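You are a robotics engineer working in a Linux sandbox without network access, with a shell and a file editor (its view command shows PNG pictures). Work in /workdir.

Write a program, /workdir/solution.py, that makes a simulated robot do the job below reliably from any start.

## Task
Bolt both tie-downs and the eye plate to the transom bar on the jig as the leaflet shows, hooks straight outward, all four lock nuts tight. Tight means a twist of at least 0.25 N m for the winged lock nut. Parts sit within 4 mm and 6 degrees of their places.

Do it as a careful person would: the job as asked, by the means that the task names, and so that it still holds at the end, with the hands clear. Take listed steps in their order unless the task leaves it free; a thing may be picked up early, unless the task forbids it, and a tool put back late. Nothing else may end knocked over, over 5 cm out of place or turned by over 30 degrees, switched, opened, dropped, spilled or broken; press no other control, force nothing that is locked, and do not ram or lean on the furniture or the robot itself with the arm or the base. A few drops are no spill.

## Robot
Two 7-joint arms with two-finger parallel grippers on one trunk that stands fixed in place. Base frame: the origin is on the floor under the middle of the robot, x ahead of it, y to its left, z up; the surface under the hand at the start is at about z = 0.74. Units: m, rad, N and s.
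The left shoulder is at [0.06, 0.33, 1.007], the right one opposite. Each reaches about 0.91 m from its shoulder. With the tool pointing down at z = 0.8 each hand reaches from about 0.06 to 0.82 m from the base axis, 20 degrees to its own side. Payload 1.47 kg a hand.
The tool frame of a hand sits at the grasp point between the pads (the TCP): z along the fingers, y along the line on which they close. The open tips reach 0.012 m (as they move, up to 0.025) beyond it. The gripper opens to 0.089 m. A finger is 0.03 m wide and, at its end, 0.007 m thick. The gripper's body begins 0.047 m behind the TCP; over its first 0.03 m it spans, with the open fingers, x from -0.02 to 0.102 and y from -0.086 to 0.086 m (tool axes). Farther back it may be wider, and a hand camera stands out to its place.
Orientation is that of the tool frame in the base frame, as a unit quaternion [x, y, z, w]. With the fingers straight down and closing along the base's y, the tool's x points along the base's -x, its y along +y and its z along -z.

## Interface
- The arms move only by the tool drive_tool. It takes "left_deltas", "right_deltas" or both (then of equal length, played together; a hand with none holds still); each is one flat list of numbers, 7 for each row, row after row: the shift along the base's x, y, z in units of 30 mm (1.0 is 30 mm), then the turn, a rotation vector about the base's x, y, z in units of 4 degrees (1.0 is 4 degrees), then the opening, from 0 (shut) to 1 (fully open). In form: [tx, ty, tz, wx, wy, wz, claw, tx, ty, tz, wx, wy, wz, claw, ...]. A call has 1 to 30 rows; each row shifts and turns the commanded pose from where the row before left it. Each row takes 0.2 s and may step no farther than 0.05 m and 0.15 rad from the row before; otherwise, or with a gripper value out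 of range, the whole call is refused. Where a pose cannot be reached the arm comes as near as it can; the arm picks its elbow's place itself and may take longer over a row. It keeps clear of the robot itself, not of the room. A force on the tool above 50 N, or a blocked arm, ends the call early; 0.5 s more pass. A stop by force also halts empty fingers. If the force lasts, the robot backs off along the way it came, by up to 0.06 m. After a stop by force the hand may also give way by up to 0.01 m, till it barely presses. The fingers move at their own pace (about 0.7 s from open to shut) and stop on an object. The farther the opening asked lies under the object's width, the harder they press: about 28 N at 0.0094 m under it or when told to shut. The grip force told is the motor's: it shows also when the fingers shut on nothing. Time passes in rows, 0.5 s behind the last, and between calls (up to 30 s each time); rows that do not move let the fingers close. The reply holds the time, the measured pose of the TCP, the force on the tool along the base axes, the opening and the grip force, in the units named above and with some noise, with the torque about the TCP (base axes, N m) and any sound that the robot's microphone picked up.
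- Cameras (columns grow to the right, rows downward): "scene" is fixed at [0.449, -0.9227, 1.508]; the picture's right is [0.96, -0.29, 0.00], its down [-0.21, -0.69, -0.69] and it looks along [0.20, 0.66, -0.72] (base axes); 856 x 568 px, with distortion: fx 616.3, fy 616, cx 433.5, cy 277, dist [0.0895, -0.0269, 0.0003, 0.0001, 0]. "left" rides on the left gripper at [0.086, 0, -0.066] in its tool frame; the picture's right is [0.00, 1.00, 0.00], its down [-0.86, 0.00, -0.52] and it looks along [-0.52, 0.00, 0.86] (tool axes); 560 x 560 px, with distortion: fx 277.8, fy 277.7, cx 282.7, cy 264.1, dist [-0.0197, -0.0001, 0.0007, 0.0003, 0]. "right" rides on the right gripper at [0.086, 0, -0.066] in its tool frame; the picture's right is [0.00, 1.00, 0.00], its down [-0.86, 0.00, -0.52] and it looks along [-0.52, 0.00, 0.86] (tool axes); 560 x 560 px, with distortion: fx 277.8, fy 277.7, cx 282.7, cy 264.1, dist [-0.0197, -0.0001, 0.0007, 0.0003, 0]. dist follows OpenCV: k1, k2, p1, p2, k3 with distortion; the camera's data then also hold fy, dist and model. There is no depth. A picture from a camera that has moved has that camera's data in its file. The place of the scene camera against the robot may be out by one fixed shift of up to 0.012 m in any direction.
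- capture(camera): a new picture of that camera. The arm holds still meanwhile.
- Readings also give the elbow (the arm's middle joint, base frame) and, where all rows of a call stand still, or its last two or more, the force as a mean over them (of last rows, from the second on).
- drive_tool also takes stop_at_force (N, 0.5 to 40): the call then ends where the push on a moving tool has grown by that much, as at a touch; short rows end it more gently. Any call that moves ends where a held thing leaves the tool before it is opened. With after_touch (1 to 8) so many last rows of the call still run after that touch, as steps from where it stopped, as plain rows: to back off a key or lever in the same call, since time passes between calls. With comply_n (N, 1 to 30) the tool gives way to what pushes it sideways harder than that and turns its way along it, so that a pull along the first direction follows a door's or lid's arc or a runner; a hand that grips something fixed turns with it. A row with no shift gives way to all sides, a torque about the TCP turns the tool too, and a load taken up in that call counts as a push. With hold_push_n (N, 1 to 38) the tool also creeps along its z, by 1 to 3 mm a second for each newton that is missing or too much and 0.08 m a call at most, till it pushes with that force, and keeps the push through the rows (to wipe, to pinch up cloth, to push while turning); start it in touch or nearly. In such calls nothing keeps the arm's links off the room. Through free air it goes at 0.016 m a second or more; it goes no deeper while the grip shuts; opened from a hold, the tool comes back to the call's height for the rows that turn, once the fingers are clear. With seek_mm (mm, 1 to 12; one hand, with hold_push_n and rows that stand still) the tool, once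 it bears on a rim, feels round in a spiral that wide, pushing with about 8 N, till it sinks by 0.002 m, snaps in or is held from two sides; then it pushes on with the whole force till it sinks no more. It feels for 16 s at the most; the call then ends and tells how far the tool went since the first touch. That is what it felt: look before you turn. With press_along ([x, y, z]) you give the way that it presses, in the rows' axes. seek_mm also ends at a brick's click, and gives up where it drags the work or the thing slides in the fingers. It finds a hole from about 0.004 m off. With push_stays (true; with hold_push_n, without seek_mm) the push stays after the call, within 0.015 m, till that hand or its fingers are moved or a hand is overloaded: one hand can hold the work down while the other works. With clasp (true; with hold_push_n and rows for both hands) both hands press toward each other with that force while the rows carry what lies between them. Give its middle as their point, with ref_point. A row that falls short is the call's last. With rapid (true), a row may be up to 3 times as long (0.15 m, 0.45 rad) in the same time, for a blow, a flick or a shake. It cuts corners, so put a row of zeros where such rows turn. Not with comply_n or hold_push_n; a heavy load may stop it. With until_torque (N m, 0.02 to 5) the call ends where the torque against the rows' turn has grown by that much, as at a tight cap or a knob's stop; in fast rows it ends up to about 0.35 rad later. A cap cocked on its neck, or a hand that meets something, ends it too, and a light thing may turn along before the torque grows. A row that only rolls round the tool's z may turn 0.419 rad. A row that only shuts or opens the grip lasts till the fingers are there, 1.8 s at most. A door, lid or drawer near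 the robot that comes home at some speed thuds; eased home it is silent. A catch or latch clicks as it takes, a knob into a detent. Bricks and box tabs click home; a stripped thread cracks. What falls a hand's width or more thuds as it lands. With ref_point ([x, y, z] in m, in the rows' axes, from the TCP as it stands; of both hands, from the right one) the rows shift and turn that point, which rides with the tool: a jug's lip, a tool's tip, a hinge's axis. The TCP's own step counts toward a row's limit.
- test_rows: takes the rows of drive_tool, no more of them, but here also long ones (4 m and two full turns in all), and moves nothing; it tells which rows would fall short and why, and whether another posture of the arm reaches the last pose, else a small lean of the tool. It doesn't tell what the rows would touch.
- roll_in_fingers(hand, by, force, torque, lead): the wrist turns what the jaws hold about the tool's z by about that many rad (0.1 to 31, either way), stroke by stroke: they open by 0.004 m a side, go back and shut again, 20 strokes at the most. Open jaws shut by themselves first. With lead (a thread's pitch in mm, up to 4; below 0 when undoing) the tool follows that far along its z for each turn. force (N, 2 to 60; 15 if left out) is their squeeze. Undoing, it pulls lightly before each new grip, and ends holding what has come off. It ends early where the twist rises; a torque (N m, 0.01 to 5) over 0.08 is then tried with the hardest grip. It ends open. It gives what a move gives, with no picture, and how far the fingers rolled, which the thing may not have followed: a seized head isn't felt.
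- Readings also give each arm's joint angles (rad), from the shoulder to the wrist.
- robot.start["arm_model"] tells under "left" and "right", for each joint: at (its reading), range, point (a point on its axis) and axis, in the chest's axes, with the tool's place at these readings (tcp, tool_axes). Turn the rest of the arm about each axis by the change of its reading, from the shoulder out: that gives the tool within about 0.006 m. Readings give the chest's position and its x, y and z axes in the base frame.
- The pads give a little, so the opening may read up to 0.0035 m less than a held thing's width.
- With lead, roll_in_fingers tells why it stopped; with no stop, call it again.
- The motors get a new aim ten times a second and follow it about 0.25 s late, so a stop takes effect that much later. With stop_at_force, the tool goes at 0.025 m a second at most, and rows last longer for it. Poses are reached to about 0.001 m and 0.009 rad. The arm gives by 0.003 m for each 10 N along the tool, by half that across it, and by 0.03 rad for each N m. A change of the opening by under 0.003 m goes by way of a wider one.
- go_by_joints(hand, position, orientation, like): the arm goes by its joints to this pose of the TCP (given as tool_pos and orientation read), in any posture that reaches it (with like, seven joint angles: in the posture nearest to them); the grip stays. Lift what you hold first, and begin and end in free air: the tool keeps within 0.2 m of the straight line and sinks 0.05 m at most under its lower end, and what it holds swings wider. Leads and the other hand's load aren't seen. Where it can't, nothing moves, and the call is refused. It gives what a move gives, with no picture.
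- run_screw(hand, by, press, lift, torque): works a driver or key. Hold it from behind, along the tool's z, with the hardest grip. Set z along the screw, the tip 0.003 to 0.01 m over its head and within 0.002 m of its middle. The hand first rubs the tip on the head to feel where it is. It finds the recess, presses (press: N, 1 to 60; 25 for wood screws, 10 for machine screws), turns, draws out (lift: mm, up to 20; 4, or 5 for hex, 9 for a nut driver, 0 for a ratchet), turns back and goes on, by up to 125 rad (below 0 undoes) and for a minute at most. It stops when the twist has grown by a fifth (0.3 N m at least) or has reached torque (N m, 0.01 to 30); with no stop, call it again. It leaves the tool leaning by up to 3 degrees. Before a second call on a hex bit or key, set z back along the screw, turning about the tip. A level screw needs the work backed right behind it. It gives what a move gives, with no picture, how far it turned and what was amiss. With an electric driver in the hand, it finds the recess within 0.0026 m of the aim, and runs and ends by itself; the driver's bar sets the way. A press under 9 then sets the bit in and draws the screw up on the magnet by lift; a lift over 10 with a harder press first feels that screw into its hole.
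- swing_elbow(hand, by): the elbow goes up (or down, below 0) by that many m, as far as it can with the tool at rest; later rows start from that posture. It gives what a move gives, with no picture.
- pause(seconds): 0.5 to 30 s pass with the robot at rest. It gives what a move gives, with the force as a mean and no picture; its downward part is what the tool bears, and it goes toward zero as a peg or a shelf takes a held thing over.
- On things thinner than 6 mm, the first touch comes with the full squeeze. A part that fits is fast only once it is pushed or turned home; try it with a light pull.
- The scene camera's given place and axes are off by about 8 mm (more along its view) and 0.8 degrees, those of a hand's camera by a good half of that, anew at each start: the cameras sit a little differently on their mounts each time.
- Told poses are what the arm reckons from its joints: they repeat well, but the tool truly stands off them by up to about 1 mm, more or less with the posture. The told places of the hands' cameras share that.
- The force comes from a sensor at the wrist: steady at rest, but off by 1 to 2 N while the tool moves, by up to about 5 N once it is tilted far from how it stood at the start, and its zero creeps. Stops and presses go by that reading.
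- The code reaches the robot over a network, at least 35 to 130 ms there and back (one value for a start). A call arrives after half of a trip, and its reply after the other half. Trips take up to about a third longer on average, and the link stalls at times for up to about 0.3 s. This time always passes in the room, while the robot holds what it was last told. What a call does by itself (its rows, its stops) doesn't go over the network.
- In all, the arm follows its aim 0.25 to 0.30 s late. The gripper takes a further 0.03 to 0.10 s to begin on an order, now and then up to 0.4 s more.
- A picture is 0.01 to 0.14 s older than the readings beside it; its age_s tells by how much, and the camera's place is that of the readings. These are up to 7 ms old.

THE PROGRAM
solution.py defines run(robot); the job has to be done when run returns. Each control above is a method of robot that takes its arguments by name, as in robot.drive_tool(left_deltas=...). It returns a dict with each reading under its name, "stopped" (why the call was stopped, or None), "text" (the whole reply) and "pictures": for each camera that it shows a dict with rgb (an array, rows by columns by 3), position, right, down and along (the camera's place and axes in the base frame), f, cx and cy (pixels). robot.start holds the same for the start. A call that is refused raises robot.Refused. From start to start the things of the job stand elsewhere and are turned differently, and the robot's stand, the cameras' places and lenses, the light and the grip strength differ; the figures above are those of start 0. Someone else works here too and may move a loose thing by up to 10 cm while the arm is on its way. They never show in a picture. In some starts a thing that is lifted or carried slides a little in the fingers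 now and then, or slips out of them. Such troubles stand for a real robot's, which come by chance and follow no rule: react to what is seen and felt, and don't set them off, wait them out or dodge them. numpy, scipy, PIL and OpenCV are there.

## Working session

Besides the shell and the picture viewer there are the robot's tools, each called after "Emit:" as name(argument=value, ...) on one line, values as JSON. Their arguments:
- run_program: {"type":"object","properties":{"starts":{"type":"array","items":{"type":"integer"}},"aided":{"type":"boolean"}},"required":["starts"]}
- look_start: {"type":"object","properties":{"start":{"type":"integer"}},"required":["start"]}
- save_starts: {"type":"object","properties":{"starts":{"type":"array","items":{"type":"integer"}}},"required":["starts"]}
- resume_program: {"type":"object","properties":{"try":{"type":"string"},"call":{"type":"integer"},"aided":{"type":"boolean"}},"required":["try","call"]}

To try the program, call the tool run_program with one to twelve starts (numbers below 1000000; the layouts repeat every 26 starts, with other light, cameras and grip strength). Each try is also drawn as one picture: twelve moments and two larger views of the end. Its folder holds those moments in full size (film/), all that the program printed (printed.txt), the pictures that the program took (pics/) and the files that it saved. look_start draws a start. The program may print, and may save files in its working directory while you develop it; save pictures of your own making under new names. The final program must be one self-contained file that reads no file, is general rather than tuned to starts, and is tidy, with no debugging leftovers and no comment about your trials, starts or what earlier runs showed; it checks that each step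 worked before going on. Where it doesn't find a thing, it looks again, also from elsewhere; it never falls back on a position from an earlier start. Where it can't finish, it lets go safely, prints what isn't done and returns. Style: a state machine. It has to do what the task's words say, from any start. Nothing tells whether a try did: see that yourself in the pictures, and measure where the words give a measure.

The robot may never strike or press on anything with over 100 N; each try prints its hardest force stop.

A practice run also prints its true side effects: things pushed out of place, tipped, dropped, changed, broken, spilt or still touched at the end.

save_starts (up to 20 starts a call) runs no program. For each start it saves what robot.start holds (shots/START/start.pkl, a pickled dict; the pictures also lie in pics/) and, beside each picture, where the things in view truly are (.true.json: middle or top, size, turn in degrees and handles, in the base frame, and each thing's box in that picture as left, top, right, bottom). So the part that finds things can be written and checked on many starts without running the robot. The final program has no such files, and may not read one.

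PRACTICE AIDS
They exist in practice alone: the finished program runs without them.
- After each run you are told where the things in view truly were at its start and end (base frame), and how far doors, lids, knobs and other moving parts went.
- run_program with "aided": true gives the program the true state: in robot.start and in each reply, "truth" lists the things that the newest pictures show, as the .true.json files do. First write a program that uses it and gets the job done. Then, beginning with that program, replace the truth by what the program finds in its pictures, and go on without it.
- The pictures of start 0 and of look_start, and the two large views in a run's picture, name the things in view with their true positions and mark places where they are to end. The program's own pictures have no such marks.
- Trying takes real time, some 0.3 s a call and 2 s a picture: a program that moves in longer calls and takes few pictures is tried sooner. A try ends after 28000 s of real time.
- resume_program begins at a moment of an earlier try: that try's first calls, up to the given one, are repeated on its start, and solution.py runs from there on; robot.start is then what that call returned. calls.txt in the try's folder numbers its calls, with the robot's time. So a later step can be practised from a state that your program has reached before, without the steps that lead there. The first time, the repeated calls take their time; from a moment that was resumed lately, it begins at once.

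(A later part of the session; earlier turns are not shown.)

```bash
cd /workdir; cat src/a_head.py src/b_arm.py src/c_view.py
```

```text
"""Bolts two tie-downs and an eye plate to a transom bar, as the leaflet shows."""
from dataclasses import dataclass
from enum import Enum, auto
from functools import cache, cached_property, partial
from itertools import combinations, product

import cv2
import numpy as np
from scipy.fft import fft2, ifft2, next_fast_len
from scipy.ndimage import maximum_filter
from scipy.optimize import least_squares
from scipy.spatial.distance import cdist
from scipy.spatial.transform import Rotation

MM = 0.001
DEG = np.pi / 180
UP = np.array([0.0, 0.0, 1.0])
TABLE = 0.74


class Trouble(Exception):
    """A step did not work out; the state machine decides what follows."""


def wrap(angle, period=2 * np.pi):
    return (angle + period / 2) % period - period / 2


def unit(angle):
    return np.array([np.cos(angle), np.sin(angle), 0.0])


def bearing(vector):
    return np.arctan2(vector[..., 1], vector[..., 0])


def turn(rotvec):
    return cv2.Rodrigues(np.asarray(rotvec, float))[0]


def rotvec(matrix):
    return Rotation.from_matrix(matrix).as_rotvec()


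def yawed(angle):
    return turn(UP * angle)


def at_height(point, z):
    return np.array([point[0], point[1], z])


def apart(a, b):
    """Distance of two points, seen from above."""
    return np.hypot(a[0] - b[0], a[1] - b[1])


def block(x, y, z):
    """A box between the given bounds in mm; a single number stands for both sides of zero."""
    return np.array([(-bound, bound) if np.ndim(bound) == 0 else bound for bound in (x, y, z)]).T * MM


def fill(low, high, spacing):
    """Points on the faces of a box."""
    ticks = [np.linspace(a, b, 2 + int((b - a) / spacing)) for a, b in zip(low, high)]
    points = np.array(np.meshgrid(*ticks)).reshape(3, -1).T
    return points[((points == low) | (points == high)).any(1)]


class Pose:
    """A place with axes; a single number for the axes is a turn about the upright."""

    def __init__(self, place, axes=0.0):
        self.place = np.array(place, float)
        self.axes = yawed(axes) if np.ndim(axes) == 0 else axes

    @property
    def yaw(self):
        return bearing(self.axes[:, 0])

    @property
    def inverse(self):
        return Pose(-self.place @ self.axes, self.axes.T)

    def carry(self, points):
        return self.place + np.asarray(points) @ self.axes.T

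    def __matmul__(self, other):
        return Pose(self.carry(other.place), self.axes @ other.axes)

    def __add__(self, offset):
        return Pose(self.place + offset, self.axes)

    def __sub__(self, offset):
        return Pose(self.place - offset, self.axes)


# ---------------------------------------------------------------- the arms

FINGERS_DOWN = np.diag([1.0, -1.0, -1.0])
FULL_OPENING = 0.0888
CAMERA_PLACE = np.array([0.086, 0.0, -0.066])
CAMERA_AXIS = np.array([-0.518, 0.0, 0.855])
CAMERA_DOWN = 31 * DEG
WRIST_BEHIND, WRIST_ASIDE = 0.247, 0.076
UNDERSIDE = 0.048 * np.array([-UP] + [0.75 * unit(angle * DEG) - 0.66 * UP for angle in range(0, 360, 60)])


def attitude(heading, tilt=0.0, roll=0.0):
    """Tool axes with the camera's side toward heading; the fingers lean that way by tilt, and left by roll."""
    return yawed(heading) @ turn([roll, 0, 0]) @ turn([0, -tilt, 0]) @ FINGERS_DOWN


def lean_and_heading(axes):
    """Splits tool axes into a lean (a level rotation vector) and a heading."""
    normal = np.array([axes[1, 2], -axes[0, 2], 0.0])
    lean = normal / np.sinc(np.arccos(np.clip(-axes[2, 2], -1, 1)) / np.pi)
    return lean, bearing((turn(-lean) @ axes)[:, 0])


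def tip_reach(opening):
    """How far the finger tips stand beyond the TCP: the fingers swing on links."""
    return np.sqrt(0.055 ** 2 - (opening / 2 - 0.009) ** 2) - 0.030


@cache
def hand_hull(opening):
    """Points on the fingers, their links, the gripper's body and the camera, in the tool's frame."""
    gap, tip = opening / 2, tip_reach(opening)
    knuckle = 0.059 + 0.66 * gap
    outline = [(gap, tip - 0.038), (gap, tip), (gap + 0.007, tip), (gap + 0.026, tip - 0.048), (knuckle, tip - 0.072),
               (knuckle, tip - 0.086)]
    profile = np.vstack([np.linspace(a, b, 1 + int(apart(a, b) / 0.006)) for a, b in zip(outline, outline[1:])])
    fingers = [(x, side * y, z) for x in np.linspace(-0.015, 0.015, 5) for side in (-1, 1) for y, z in profile]
    bodies = [block(28, 55, (-100, -47)), block(38, 52, (-150, -100)), block((28, 110), 18, (-85, -45)),
              block((-62, -28), 18, (-124, -82))]
    return np.vstack([fingers] + [fill(*bounds, 14 * MM) for bounds in bodies])


class Link:
    """The robot and its newest readings."""

    def __init__(self, robot):
        self.robot = robot
        self.now = robot.start

    def call(self, control, **arguments):
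        try:
            reply = getattr(self.robot, control)(**arguments)
        except self.robot.Refused as refusal:
            raise Trouble(f"{control} was refused: {refusal}") from refusal
        if "time_s" in reply:
            self.now = reply
        return reply


class Arm:
    """One arm: its reach, its commanded pose, its moves and its camera."""

    def __init__(self, link, side):
        self.link, self.side = link, side
        self.sign = 1 if side == "left" else -1
        self.shoulder = np.array(link.now["arm_model"][side]["point"][0]) + link.now["chest position"]
        self.camera = self.pose.inverse @ told_pose(link.now["pictures"][side])
        self.home = Pose(self.shoulder + [0.36, 0.14 * self.sign, 0.01], attitude(0.3 * self.sign, 0.2))
        self.mount = np.zeros(6)
        self.opening = FULL_OPENING
        self.aim = self.pose

    def reading(self, name):
        return np.array(self.link.now[f"{self.side}_{name}"], float)

    @property
    def pose(self):
        return Pose(self.reading("tool_pos"), Rotation.from_quat(self.reading("orientation")).as_matrix())

    @property
    def width(self):
        return float(self.reading("grip_width"))

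    @property
    def holds(self):
        """Whether something keeps the fingers from closing as far as they were told."""
        return self.width > self.opening + 2 * MM

    @property
    def twist(self):
        """The torque against a clockwise turn about the tool's axis."""
        return -self.reading("wrist_torque") @ self.pose.axes[:, 2]

    @property
    def askew(self):
        """Whether the elbow has wandered far to one side."""
        return abs(self.reading("joint angles")[2]) > 1.0

    def hull(self, pose, opening=None):
        """Points on the hand at this pose, and on the underside of the wrist and the forearm."""
        along, inward = pose.axes[:, 2], self.shoulder - pose.place
        aside = inward - along * (along @ inward)
        wrist = pose.place - WRIST_BEHIND * along + WRIST_ASIDE * aside / np.linalg.norm(aside)
        spine = np.vstack([np.linspace(pose.place - 0.18 * along, wrist, 4),
                           np.linspace(wrist, 0.6 * wrist + 0.4 * self.shoulder, 8)])
        return np.vstack([pose.carry(hand_hull(round(opening or max(self.opening, self.width), 3))),
                          (spine[:, None] + UNDERSIDE).reshape(-1, 3)])

    def outward(self, point):
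        return bearing(point - self.shoulder)

    def spin(self, pose):
        """How far the wrist's last joint stands from its middle at this pose."""
        return wrap(lean_and_heading(pose.axes)[1] - self.outward(pose.place))

    def spare(self, pose):
        """How much farther the arm could stretch at this pose."""
        offset = pose.place - WRIST_BEHIND * pose.axes[:, 2] - self.shoulder
        along = offset @ pose.axes[:, 2]
        return 0.644 - np.hypot(along, np.sqrt(np.abs((offset ** 2).sum(-1) - along ** 2)) - WRIST_ASIDE)

    def within_reach(self, pose, spare=0.0):
        """The pose, drawn toward the shoulder as far as the arm's length asks."""
        for _ in range(3):
            pose = pose + unit(self.outward(pose.place)) * min(0.0, self.spare(pose) - spare)
        return pose

    def go_by_joints(self, pose):
        """Goes to the pose in the posture with the elbow above the line to the hand."""
        like = [-self.sign * self.outward(pose.place), 0.3, 0.0, 1.8, 0.0, 0.8, self.sign * self.spin(pose)]
        self.link.call("go_by_joints", hand=self.side, position=pose.place.tolist(),
                       orientation=Rotation.from_matrix(pose.axes).as_quat().tolist(), like=[float(v) for v in like])
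        self.aim = self.pose

    def line(self, start, end, step, swing=0.13):
        """Poses along a straight line; the wrist turns the way that keeps it off its end stop."""
        first, last = (np.append(lean_and_heading(pose.axes)[0], self.outward(pose.place) + self.spin(pose))
                       for pose in (start, end))
        change = last - first
        angle = np.linalg.norm(change[:3]) + abs(change[3])
        count = int(max(1, np.ceil(np.linalg.norm(end.place - start.place) / step), np.ceil(angle / swing)))
        poses = []
        for share in np.arange(1, count + 1) / count:
            blend = first + share * change
            pose = Pose(start.place + share * (end.place - start.place), turn(blend[:3]) @ attitude(blend[3]))
            poses.append(self.within_reach(pose))
        return poses

    def follow(self, poses, **options):
        """Drives through the poses, one row each. Returns why the arm stopped early, or None."""
        for first in range(0, len(poses), 30):
            rows, aim = [], self.aim
            for pose in poses[first:first + 30]:
                rows += [*(pose.place - aim.place) / 0.03, *rotvec(pose.axes @ aim.axes.T) / (4 * DEG),
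                         self.opening / FULL_OPENING]
                aim = pose
            options[f"{self.side}_deltas"] = [float(v) for v in rows]
            stopped = self.link.call("drive_tool", **options)["stopped"]
            self.aim = self.pose if stopped else aim
            if stopped and "left the tool" in stopped:
                raise Trouble("the part has slipped out of the fingers")
            if stopped:
                return stopped
        return None

    def move(self, *stations, step=0.04, rest=0, **options):
        """Goes through the stations in straight lines, then stands still for some rows."""
        poses = [self.aim]
        for station in stations:
            poses += self.line(poses[-1], station, step)
        return self.follow(poses[1:] + poses[-1:] * rest, **options)

    def grip(self, opening):
        self.opening = float(np.clip(opening, 0.0, FULL_OPENING))
        self.follow([self.aim])

    def picture(self):
        reply = self.link.call("capture", camera=self.side)
        return View(reply["pictures"][self.side], self.mount, self.camera, self.width)


# ---------------------------------------------------------------- pictures


def told_pose(picture):
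    axes = np.array([picture["right"], picture["down"], picture["along"]]).T
    return Pose(picture["position"], Rotation.from_matrix(axes).as_matrix())


def edge_field(tones, faint=0.035):
    """Edges as complex numbers: the strength up to 1, at twice the edge's angle from the first axis."""
    slope = (cv2.Sobel(tones, cv2.CV_32F, 1, 0) - 1j * cv2.Sobel(tones, cv2.CV_32F, 0, 1)) / 8
    return (slope ** 2).sum(2) / ((np.abs(slope) ** 2).sum(2) + faint ** 2)


class View:
    """A picture of a hand's camera with its geometry."""

    def __init__(self, picture, mount, camera, width):
        self.rgb = picture["rgb"]
        self.lens = np.array([[picture["f"], 0, picture["cx"]],
                              [0, picture.get("fy", picture["f"]), picture["cy"]], [0, 0, 1.0]])
        self.dist = np.array(picture.get("dist", np.zeros(5)), float)
        self.told = told_pose(picture)
        self.tool, self.width = self.told @ camera.inverse, width
        self.remount(mount)

    def remount(self, mount):
        """Corrects the told pose by the camera's shift and turn on its mount."""
        self.place = self.told.carry(mount[:3])
        self.axes = self.told.axes @ turn(mount[3:])

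    def project(self, points):
        local = (np.asarray(points) - self.place) @ self.axes
        depth = np.maximum(local[..., 2], 1e-3)
        x, y = local[..., 0] / depth, local[..., 1] / depth
        r2 = np.minimum(x * x + y * y, 4.0)
        k1, k2, p1, p2, k3 = self.dist
        gain = 1 + r2 * (k1 + r2 * (k2 + r2 * k3))
        u = x * gain + 2 * p1 * x * y + p2 * (r2 + 2 * x * x)
        v = y * gain + p1 * (r2 + 2 * y * y) + 2 * p2 * x * y
        return np.stack([u * self.lens[0, 0] + self.lens[0, 2], v * self.lens[1, 1] + self.lens[1, 2]], -1)

    def on_level(self, pixels, z):
        """Where the rays of these pixels meet the level z."""
        flat = cv2.undistortPoints(np.asarray(pixels, float).reshape(-1, 1, 2), self.lens, self.dist)[:, 0]
        rays = np.c_[flat, np.ones(len(flat))] @ self.axes.T
        return self.place + rays * ((z - self.place[2]) / rays[:, 2])[:, None]

    @cached_property
    def colours(self):
        return cv2.GaussianBlur(self.rgb.astype(np.float32) / 255, None, 0.6)

    @cached_property
    def tones(self):
        return np.log(self.colours + 0.12)

    @cached_property
    def edges(self):
        field = edge_field(cv2.GaussianBlur(self.tones, None, 0.6), 0.025)
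        return field.real.copy(), field.imag.copy()

    @staticmethod
    def sample(image, pixels):
        return cv2.remap(image, np.asarray(pixels, np.float32), None, cv2.INTER_LINEAR)

    def sees(self, points):
        """Which points the gripper does not hide: those clear of it, and those between its pads."""
        x, y, z = self.tool.inverse.carry(points).T
        held = (np.abs(y) < self.width / 2 - 0.5 * MM) & (np.abs(x) < 0.025) & (np.abs(z) < 0.03)
        return held | (self.sample(self.clear, self.project(points)[:, None])[:, 0] > 0)

    def tone(self, points):
        """How light it is at these points; not a number where most of them are hidden."""
        seen = self.sees(points)
        if seen.mean() < 0.6:
            return np.nan
        return np.median(self.sample(self.tones, self.project(points[seen])[:, None]).mean(2))

    @cached_property
    def clear(self):
        """1 where the picture shows the room, 0 where it shows the gripper."""
        mask = np.zeros(self.rgb.shape[:2], np.uint8)
        mask[3:-3, 3:-3] = 1
        gap, tip = self.width / 2, tip_reach(self.width)
        pieces = [[(gap - 0.001, tip + 0.001), (gap + 0.008, tip + 0.001), (gap - 0.001, tip - 0.06),
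                   (gap + 0.008, tip - 0.06)],
                  [(gap, tip - 0.016), (gap + 0.014, tip - 0.016), (gap, tip - 0.06), (gap + 0.03, tip - 0.045)],
                  [(gap, tip - 0.05), (gap + 0.032, tip - 0.043), (0.0, -0.09), (0.07, -0.08)]]
        solids = [[(x, side * y, z) for x in (-0.018, 0.018) for y, z in piece]
                  for piece in pieces for side in (-1, 1)]
        solids.append([(x, y, z) for x in (-0.03, 0.037) for y in (-0.05, 0.05) for z in (-0.085, -0.045)])
        for solid in solids:
            corners = self.project(self.tool.carry(solid))
            cv2.fillConvexPoly(mask, cv2.convexHull(np.clip(corners, -5000, 5000).astype(np.int32)), 0)
        return cv2.erode(mask, np.ones((5, 5), np.uint8))

    def from_above(self, image, corner, shape, pitch, z):
        """The image laid on the level z (rows along x, columns along y), and where it is valid."""
        x, y = np.meshgrid(np.arange(shape[0]) * pitch, np.arange(shape[1]) * pitch, indexing="ij")
        pixels = self.project(np.stack([x + corner[0], y + corner[1], np.full(shape, z)], -1)).astype(np.float32)
        return (cv2.remap(image, pixels, None, cv2.INTER_LINEAR),
                cv2.remap(self.clear, pixels, None, cv2.INTER_NEAREST))


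def bench_matches(views, middle, search):
    """Pairs of pixels that show the same spot of the bench's grain, for each pair of views."""
    pitch, half, size = MM, 18, 500
    corner = np.asarray(middle[:2]) - size * pitch / 2
    grains, valids = [], []
    for view in views:
        light = np.log(view.rgb.astype(np.float32).mean(2) + 10)
        flat, valid = view.from_above(light, corner, (size, size), pitch, TABLE)
        grain = cv2.GaussianBlur(flat, None, 1.4) - cv2.GaussianBlur(flat, None, 5)
        plain = (cv2.GaussianBlur(np.abs(grain), None, 2) < 0.05).astype(np.uint8) & valid
        grains.append(np.clip(grain, -0.05, 0.05))
        valids.append(cv2.erode(plain, np.ones((2 * half + 3, 2 * half + 3), np.uint8)))
    matches = []
    spots = range(half + search, size - half - search, 16)
    for first, second in combinations(range(len(views)), 2):
        pairs = []
        for i, j in product(spots, spots):
            if not (valids[first][i, j] and valids[second][i, j]):
                continue
            wide = half + search
            score = cv2.matchTemplate(grains[second][i - wide:i + wide + 1, j - wide:j + wide + 1],
                                      grains[first][i - half:i + half + 1, j - half:j + half + 1],
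                                      cv2.TM_CCOEFF_NORMED)
            a, b = np.unravel_index(score.argmax(), score.shape)
            if score[a, b] > 0.5 and 0 < min(a, b) and max(a, b) < 2 * search:
                pairs.append([(i, j), (i + a - search + crest(*score[a - 1:a + 2, b]),
                                       j + b - search + crest(*score[a, b - 1:b + 2]))])
        if len(pairs) >= 5:
            spots_seen = np.dstack([corner + np.array(pairs) * pitch, np.full((len(pairs), 2), TABLE)])
            matches.append((views[first], views[first].project(spots_seen[:, 0]),
                            views[second], views[second].project(spots_seen[:, 1])))
    return matches


def crest(before, at, after):
    """Where the parabola through three samples peaks, in steps from the middle one."""
    return np.clip(0.5 * (before - after) / np.minimum(before - 2 * at + after, -1e-9), -1, 1)


def solve_mount(views, middle):
    """How the camera sits on its mount: so that all views agree on the bench's grain.

    Returns the mount and how many matches it explains.
    """
    scale = np.array([5 * MM] * 3 + [0.5 * DEG] * 3)
    mount, matches = np.zeros(6), []

    def misses(trial, matches):
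        for view in views:
            view.remount(trial)
        return [(a.on_level(in_a, TABLE) - b.on_level(in_b, TABLE))[:, :2] / MM for a, in_a, b, in_b in matches]

    def residuals(trial, matches):
        weighted = [miss.ravel() * 0.25 / (match[0].place[2] - TABLE)
                    for miss, match in zip(misses(trial, matches), matches)]
        return np.concatenate(weighted + [0.3 * trial / scale])

    for search, softness in ((26, 3.0), (8, 1.0), (4, 0.6)):
        misses(mount, matches)
        matches = bench_matches(views, middle, search)
        mount = least_squares(residuals, mount, args=(matches,), loss="cauchy", f_scale=softness, x_scale=scale).x
        agreeing = sum(int((np.hypot(*miss.T) < 1.5).sum()) for miss in misses(mount, matches))
    return mount, agreeing
```

```bash
cd /workdir; cat src/d_find.py src/e_parts.py
```

```text
# ---------------------------------------------------------------- finding things by their edges


def ring(x, z, radius, count=20, arc=(0, 360)):
    """A level circle round (x, 0, z), in mm, as rows of a point and the edge's direction there."""
    angles = (arc[0] + (np.arange(count) + 0.5) / count * (arc[1] - arc[0])) * DEG
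    return np.array([[*((radius * unit(a) + [x, 0, z]) * MM), *unit(a + np.pi / 2)] for a in angles])


def stroke(start, end, count):
    """A straight edge between two points given in mm."""
    start, end = np.array(start, float), np.array(end, float)
    way = (end - start) / np.linalg.norm(end - start)
    return np.array([[*((start + share * (end - start)) * MM), *way] for share in (np.arange(count) + 0.5) / count])


def frame(length, width, z, corner=2.0):
    """The edges of a level rectangle, without its corners."""
    a, b = length / 2, width / 2
    return np.vstack([stroke((corner - a, s * b, z), (a - corner, s * b, z), 24) for s in (-1, 1)]
                     + [stroke((s * a, corner - b, z), (s * a, b - corner, z), 8) for s in (-1, 1)])


def carried(pose, edges):
    return np.hstack([pose.carry(edges[:, :3]), edges[:, 3:] @ pose.axes.T])


def row_of_four(pitch):
    return (np.arange(4) - 1.5) * pitch


class Shape:
    """A thing's edges in its own frame, and the turn after which they repeat.

    A sweep has to score it at least this high; the contrasts tell it from things with like edges.
    """

    def __init__(self, edges, period, least, contrasts=()):
        self.edges, self.period, self.least, self.contrasts = np.vstack(edges), period, least, contrasts
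        self.span = np.hypot(*self.edges[:, :2].T).max()
        self.top = self.edges[self.edges[:, 2] == self.edges[:, 2].max()]

    def looks_right(self, views, pose):
        for lighter, darker, least in self.contrasts:
            steps = np.array([view.tone(pose.carry(lighter[:, :3])) - view.tone(pose.carry(darker[:, :3]))
                              for view in views])
            if np.isnan(steps).all() or np.nanmedian(steps) < least:
                return False
        return True


def sweep(views, shape, middle, reach, feet, count, obstacles=None):
    """The poses within reach of middle, on each of the levels feet, where the views show most of the shape's edges."""
    pitch = 2 * MM if shape.span > 0.04 else 1.25 * MM
    half = np.ceil((np.asarray(reach) * [1, 1] + shape.span) / pitch).astype(int)
    size = tuple(next_fast_len(2 * h + 1) for h in half)
    corner = np.asarray(middle[:2]) - half * pitch
    x, y = np.meshgrid(*(c + np.arange(n) * pitch for c, n in zip(corner, size)), indexing="ij")

    @cache
    def spectrum(z):
        total, seen = 0, 0
        for view in views:
            flat, valid = view.from_above(view.tones, corner, size, pitch, z)
            if obstacles:
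                spots = np.dstack([x, y, np.full(size, z + 4 * MM)])[::4, ::4]
                hidden = obstacles.hide(spots.reshape(-1, 3), view.place).reshape(spots.shape[:2])
                valid = valid & ~hidden.repeat(4, 0).repeat(4, 1)[:size[0], :size[1]]
            total, seen = total + edge_field(flat) * valid, seen + valid
        return fft2((total / np.maximum(seen, 1)).astype(np.complex64))

    best, best_yaw = np.full((len(feet), *size), -1.0), np.zeros((len(feet), *size))
    for yaw in np.linspace(0, shape.period, 1 + int(shape.period * shape.span / (1.6 * pitch)), endpoint=False):
        totals = np.zeros(best.shape, np.complex64)
        for level in np.unique(shape.edges[:, 2]):
            edges = shape.edges[shape.edges[:, 2] == level]
            cells = np.round(edges[:, :3] @ yawed(yaw).T / pitch).astype(int)
            stencil = np.zeros(size, np.complex64)
            np.add.at(stencil, (cells[:, 0], cells[:, 1]), np.exp(2j * (bearing(edges[:, 3:]) + yaw)))
            totals += np.array([spectrum(round(foot + level, 4)) for foot in feet]) * fft2(stencil).conj()
        score = ifft2(totals).real / len(shape.edges)
        best_yaw[score > best] = yaw
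        best = np.maximum(best, score)
    best[:, (np.abs(np.dstack([x, y]) - middle[:2]) > reach).any(2)] = -1
    peaks = np.argwhere((best == maximum_filter(best, (1, 9, 9))) & (best > 0))
    peaks = sorted(map(tuple, peaks), key=lambda cell: -best[cell])[:count]
    return [(Pose((x[i, j], y[i, j], feet[k]), best_yaw[k, i, j]), best[k, i, j]) for k, i, j in peaks]


def agreement(view, points, ways, shifts=np.zeros(3)):
    """How clearly the view shows an edge that runs this way, at each of the points."""
    along = view.project(points + ways * MM) - view.project(points)
    phase = 2 * np.arctan2(along[:, 0], along[:, 1])
    pixels = view.project(points + shifts.reshape(-1, 1, 3))
    return view.sample(view.edges[0], pixels) * np.cos(phase) + view.sample(view.edges[1], pixels) * np.sin(phase)


def find_edges(view, points, ways, reach):
    """Looks across each edge for the strongest step near it: pixels, their normals, visible, found."""
    pixels = view.project(points)
    along = view.project(points + ways * MM) - pixels
    normals = along[:, ::-1] * [1, -1] / (np.linalg.norm(along, axis=1, keepdims=True) + 1e-9)
    steps = np.arange(-reach - 1, reach + 1.01, 0.5)
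    profile = view.sample(view.colours, pixels[:, None] + steps[:, None] * normals[:, None])
    slope = np.linalg.norm(profile[:, 2:] - profile[:, :-2], axis=2)
    inner = slope[:, 1:-1]
    peaks = np.where((inner >= slope[:, :-2]) & (inner >= slope[:, 2:]), inner, 0)
    best = (peaks / (1 + (steps[2:-2] / reach) ** 2)).argmax(1)
    rows = np.arange(len(best))
    offset = steps[2:-2][best] + 0.5 * crest(slope[rows, best], inner[rows, best], slope[rows, best + 2])
    visible = view.sees(points)
    distinct = peaks[rows, best] > 0.05 * np.minimum(profile.mean((1, 2)) + 0.12, 0.5)
    return pixels + normals * offset[:, None], normals, visible, visible & distinct


def fit(views, edges, pose, freedom, reaches=(4, 2, 1.5), about=None):
    """Moves the pose until the edges lie on those of the views.

    freedom tells how far the pose may be off, along and about its own axes or those of the pose about.
    Returns the pose, and the share of the visible edge points that the views confirm.
    """
    freedom = np.asarray(freedom, float)
    free = freedom > 0
    about = about or pose
    inside = about.inverse @ pose
    change = np.zeros(free.sum() + 3 * len(views))

    def posed(change):
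        step = np.zeros(6)
        step[free] = change[:free.sum()] * freedom[free]
        return about @ Pose(step[:3], turn(step[3:])) @ inside

    def placed(change):
        points = posed(change).carry(edges[:, :3])
        return [points + slack * 0.5 * MM * (len(views) > 1) for slack in change[free.sum():].reshape(-1, 3)]

    def misses(change, found):
        return np.concatenate([((view.project(points[ok]) - pixels[ok]) * normals[ok]).sum(1)
                               for view, points, (pixels, normals, _, ok) in zip(views, placed(change), found)])

    for reach in reaches:
        ways = edges[:, 3:] @ posed(change).axes.T
        found = [find_edges(view, points, ways, reach) for view, points in zip(views, placed(change))]
        softness = 0.25 * reach
        change = least_squares(lambda trial: np.r_[misses(trial, found), 0.3 * trial], change,
                               loss="cauchy", f_scale=softness, max_nfev=12).x
    visible = sum(int(seen.sum()) for _, _, seen, _ in found)
    return posed(change), (np.abs(misses(change, found)) < 0.7).sum() / max(visible, 0.5 * len(edges))


def sight(view, edges, pose, freedom, about=None):
    """Like fit, but first tries the whole of the freedom on a grid."""
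    about = about or pose
    inside = about.inverse @ pose
    shown = edges[view.sees(pose.carry(edges[:, :3]))]
    if len(shown) < 6:
        return pose, 0.0
    points, ways = inside.carry(shown[:, :3]), shown[:, 3:] @ inside.axes.T
    pitch = 1.5 * np.median(np.linalg.norm(about.carry(points) - view.place, axis=1)) / view.lens[0, 0]
    steps = [pitch] * 3 + [pitch / np.percentile(np.linalg.norm(np.cross(points, axis), axis=1), 80) for axis in np.eye(3)]
    ticks = [np.linspace(-span, span, 1 + 2 * round(span / step)) if span > step else [0.0]
             for span, step in zip(freedom, steps)]
    shifts = np.array(list(product(*ticks[:3])))
    best = (-np.inf, pose)
    for angles in product(*ticks[3:]):
        turned = about @ Pose((0, 0, 0), turn(angles))
        scores = agreement(view, turned.carry(points), ways @ turned.axes.T, shifts @ about.axes.T).mean(1)
        if scores.max() > best[0]:
            best = (scores.max(), about @ Pose(shifts[scores.argmax()], turn(angles)) @ inside)
    return fit([view], edges, best[1], freedom, (2.5, 1.5), Pose(best[1].carry(pose.inverse.carry(about.place)), about.axes))


def on_level(shift, angle=0.0):
    """The freedom of a thing that stands on something level."""
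    return shift, shift, 0, 0, 0, angle


ON_LEVEL = on_level(5 * MM, 5 * DEG)
# ---------------------------------------------------------------- the parts (sizes in mm)


def hexagon(x, z, across_flats):
    corners = [unit(angle) * across_flats / np.sqrt(3) + [x, 0, z] for angle in np.arange(30, 391, 60) * DEG]
    return np.vstack([stroke(a + 0.15 * (b - a), b + 0.15 * (a - b), 4) for a, b in zip(corners, corners[1:])])


@dataclass(eq=False)
class Grasp:
    """The tool's pose in a part's frame, and the width between the pads there."""
    tool: Pose
    width: float
    room: float
    effort: float
    mounting: float = 0.0
    drags: bool = False
    flush: object = None
    sink: float = 0.0

    @property
    def lifted(self):
        """What the grasp becomes in the air, where a box in a rolled grasp turns flush with the pads."""
        return self.flush or self

    @cached_property
    def drop(self):
        """How high above a flat seat the part has to be let go, for the fingers to stay clear of that seat."""
        lowest = self.tool.carry([(x, 0, tip_reach(self.width)) for x in (-0.015, 0.015)])[:, 2].min()
        return max(0.0, 1.1 * MM - lowest)

    def held(self, reached):
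        """The part's pose in the tool's frame, once the pads have centred it from where the tool reached."""
        miss = self.tool.inverse @ reached
        return (self.lifted.tool @ Pose(miss.place * [1, 0, 1], turn(rotvec(miss.axes) * [0, 1, 0]))).inverse


def pinch(tips, width, heading, tilt, roll=0.0, room=12, effort=0.0, **rest):
    """The grasp that has the middle of the finger tips at tips."""
    axes = attitude(heading * DEG, tilt * DEG, roll * DEG)
    place = np.array(tips) * MM - axes[:, 2] * tip_reach(width * MM)
    return Grasp(Pose(place, axes), width * MM, room * MM, effort, **rest)


def pinch_at(spot, width, heading, tilt, depth, aside=0.0, **rest):
    """The grasp that has the spot depth behind the tips, and aside from the pads' middle toward their low side."""
    axes = attitude(heading * DEG, tilt * DEG)
    return pinch(np.array(spot) + depth * axes[:, 2] + aside * axes[:, 0], width, heading, tilt, **rest)


def pinch_shallow(z, width, heading, tilt, **rest):
    """A grasp on a part's upright axis at the height z, with the finger tips reaching little beyond."""
    return pinch_at((0, 0, z), width, heading, tilt, 3.5, min(tilt / 2.2, 9.3), **rest)


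def pinch_flat(width, heading, tilt, **rest):
    """A grasp for a thin part on the bench: the finger tips' low corner goes down until it touches."""
    ahead = 15 * attitude(heading * DEG, tilt * DEG)[:, 0]
    behind = 15 if tilt == 0 else 0.3 / np.tan(tilt * DEG)
    return pinch(ahead - behind * unit(heading * DEG) + 1.2 * UP, width, heading, tilt, sink=3.5 * MM, **rest)


def pinch_across(x, width, top, low, heading, tilt, roll, **rest):
    """A grasp across a box that lies along x. Rolled, it holds between one side and the far upper edge."""
    flush = pinch_across(x, width, top, low + 0.95 * abs(roll), heading, tilt, 0, **rest) if roll else None
    low += 15 * np.sin(tilt * DEG) + 10 * np.sin(abs(roll) * DEG)
    span = width * np.cos(roll * DEG) + (top - low) * np.sin(abs(roll) * DEG)
    way = np.sign(roll * np.cos(heading * DEG))
    tips = (x, way * (span * np.cos(roll * DEG) - width) / 2, low + span / 2 * np.sin(abs(roll) * DEG))
    return pinch(tips, span, heading, tilt, roll, flush=flush, **rest)


@dataclass(eq=False)
class Kind:
    """A sort of thing: how it looks, what room it takes, how it may be held and where it belongs on the jig."""
    name: str
    shape: Shape
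    blocks: list
    grasps: list = ()
    seats: list = ()
    turns: int = 1
    entry: float = 0.0
    squeeze: float = 0.02
    weight: float = 0.0
    twist: float = 0.0
    slides: float = 0.0


def seats_at(xs, z, yaws=(0, 0, 0, 0)):
    return [Pose(np.array([x, 0, z]) * MM, yaw) for x, yaw in zip(xs, yaws)]


def washer(name, radius, z, slides=0.0):
    headings = range(0, 360, 10)
    grasps = [pinch_shallow(1, 2 * radius, heading, tilt, room=9, effort=abs(tilt - 20) / 20)
              for heading in headings for tilt in (0, 10, 20, 30, 40)]
    grasps += [pinch_flat(2 * radius, heading, tilt, room=7, effort=tilt / 10)
               for heading in headings for tilt in (0, 15, 30)]
    return Kind(name, Shape([ring(0, 2, radius, 32), ring(0, 1.9, 5.85, 16)], 0.0, 0.6),
                [block(0.9 * radius, 0.9 * radius, (0, 2))], grasps, seats_at(HOLES, z), 36, (BOLT_TOP - z) * MM,
                squeeze=5.5 * MM, slides=slides)


def rack(name, length, width, top, rings, pitch, peg_top, least):
    edges = [frame(length, width, top)] + [ring(x, *rings) for x in row_of_four(pitch)]
    pegs = [block((x - 5, x + 5), 5, (0, peg_top)) for x in row_of_four(pitch)]
    return Kind(name, Shape(edges, np.pi, least), [block(length / 2, width / 2, (0, top))] + pegs)


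HOLES = np.array([-120.0, -48.0, 48.0, 120.0])
BOSS_TOP, BOLT_FOOT, BOLT_TOP, BAR_FOOT, BAR_TOP = 18.8, 13.6, 76.8, 21.8, 59.8

JIG = Kind("jig", Shape([frame(338, 58, 7.5)] + [ring(x, BOSS_TOP, 13.3) for x in HOLES], np.pi, 0.6),
           [block(169, 29, (0, 7.5))] + [block((x - 13, x + 13), 13, (0, BOSS_TOP)) for x in HOLES])
BOLT_RACK = rack("bolt rack", 171, 41, 10.5, (10.5, 9.6), 42, 10.5, 0.55)
WIDE_RACK = rack("rack of wide washers", 197, 38, 6, (21, 16), 50, 25, 0.68)
GOLD_RACK = rack("rack of gold washers", 167, 38, 6, (21, 12), 43, 25, 0.64)

BOLT = Kind("bolt", Shape([hexagon(0, 6, 14.3), ring(0, 63, 3.5, 16)], np.pi / 3, 0.5),
            [block(8, 8, (0, 6)), block(4.75, 4.75, (0, 63))],
            [pinch_at((0, 0, 48), 9.5, heading, tilt, 12, effort=abs(tilt - 20) / 20)
             for heading in range(0, 360, 10) for tilt in (0, 10, 20, 30, 40)],
            seats_at(HOLES, BOLT_FOOT), 6, (BOSS_TOP - BOLT_FOOT) * MM)
WIDE = washer("wide washer", 16, BAR_FOOT - 2, slides=25 * MM)
GOLD = washer("gold washer", 12, BAR_TOP + 3)
BAR = Kind("bar", Shape([frame(520, 50, 38)] + [ring(x, 38, 5.4, 12) for x in HOLES], np.pi, 0.6),
           [block(260, 25, (0, 38))],
           [pinch_across(14 * np.tan(tilt * DEG) * np.cos(heading * DEG), 50, 38, 6, heading, tilt, roll, room=16,
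                         effort=abs(roll) / 4 + tilt / 30, mounting=(roll / 3.5) ** 2)
            for heading in (0, 180) for tilt in (0, 10, 20, 28, 35) for roll in (0, -6, 6, -11, 11, -15, 15)]
           + [pinch_at(((a + b) / 2, 0, 38), opening, heading, 45, 0, 15, room=0, effort=5, mounting=np.inf, drags=True)
              for a, b, opening in zip(HOLES, HOLES[1:], (65, 88.8, 65)) for heading in (90, 270)],
           seats_at([0], BAR_FOOT), 2, (BOLT_TOP - BAR_FOOT) * MM, weight=6.0)
EYE = Kind("eye plate", Shape([frame(132, 40, 3, 9)] + [ring(x, 3, 5.4, 12) for x in HOLES[1:3]], np.pi, 0.7),
           [block(66, 20, (0, 3)), block(3.5, 18, (0, 41))],
           [pinch_at((0, 0, 28), 7, heading, tilt, 14, room=16, effort=abs(tilt - 20) / 20)
            for heading in (90, 270) for tilt in (0, 10, 20, 30, 40, 50)]
           + [pinch_at((0, 0, 20), 36, heading, tilt, 8, effort=tilt / 20, mounting=np.inf)
              for heading in (0, 180) for tilt in (0, 15, 30, 40, 50)],
           seats_at([0], BAR_TOP), 2, (BOLT_TOP - BAR_TOP) * MM, weight=1.6)
STRAP = np.vstack([stroke((72, y, 40), (98, y, 40), 5) for y in (-8, 0, 8)])
TIE = Kind("tie-down",
           Shape([stroke((-18, -16, 3), (-18, 16, 3), 10), ring(0, 3, 5.4, 14)]
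                 + [stroke((-12, y, 3), (36, y, 3), 14) for y in (-22, 22)], 2 * np.pi, 0.7,
                 [(ring(8, 3, 16), STRAP, 0.38), (ring(30, 0, 60), STRAP, 0.16)]),
           [block((-18, 48), 22, (0, 3)), block((48, 139), 28, (0, 30)), block((57, 130), 28, (0, 41)),
            block((66, 117), 28, (0, 53)), block((110, 146), 22, (30, 62)), block((139, 198), 20, (0, 20))],
           [pinch_across(93 + 10 * np.tan(tilt * DEG) * np.cos(heading * DEG), 56, 50, 10 - abs(roll) / 6, heading, tilt,
                         roll, room=14, effort=abs(roll) / 6 + tilt / 30, 
                         mounting=0 if heading == 180 and roll == 0 else np.inf)
            for heading in (0, 180) for tilt in (0, 10, 20, 30, 40) for roll in (0, -8, 8, -15, 15, -22, 22, -28, 28)],
           seats_at(HOLES[[0, 3]], BAR_TOP, (np.pi, 0)), 1, (BOLT_TOP - BAR_TOP) * MM, weight=2.4)
NUT = Kind("wing nut",
           Shape([ring(0, 12, 8.5, 16), ring(0, 12, 6.7, 12)]
                 + [stroke((s * 14, y, 22), (s * 21, y, 22), 4) for s in (-1, 1) for y in (-2.15, 2.15)], np.pi, 0.5,
                 [(ring(0, 12, 7.6), ring(0, 12, 2), 0.15)]),
           [block(8.5, 8.5, (0, 12)), block(21, 2.2, (0, 22))],
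           [pinch_shallow(8, 17, heading + skew, tilt, room=14, effort=tilt / 15 + abs(skew) / 20, 
                          mounting=0 if tilt <= 20 else np.inf)
            for heading in (0, 180) for skew in (0, -18, 18) for tilt in (0, 10, 20, 30, 45)]
           + [pinch_at((0, 0, 18), 42, heading, tilt, 8, effort=2 + tilt / 15, mounting=np.inf)
              for heading in (90, 270) for tilt in (0, 15, 30, 45)],
           seats_at(HOLES, BAR_TOP + 5), 36, (BOLT_TOP - BAR_TOP - 5) * MM, twist=80 * DEG)


def seat_marks(kind, seat):
    """The edges, in the jig's frame, of what a part has to meet: a socket's boss, or the tips of bolts."""
    if kind is BOLT:
        return ring(HOLES[seat], BOSS_TOP, 13.3, 32)
    xs = {BAR: HOLES, EYE: HOLES[1:3]}.get(kind, [kind.seats[seat].place[0] / MM])
    return np.vstack([ring(x, BOLT_TOP, 3.4, 16) for x in xs])


STOCK = ((BOLT_RACK, BOLT, 42, 6), (WIDE_RACK, WIDE, 50, 19), (GOLD_RACK, GOLD, 43, 19))
LEAFLET_ORDER = (BOLT, WIDE, BAR, EYE, TIE, GOLD, NUT)
```

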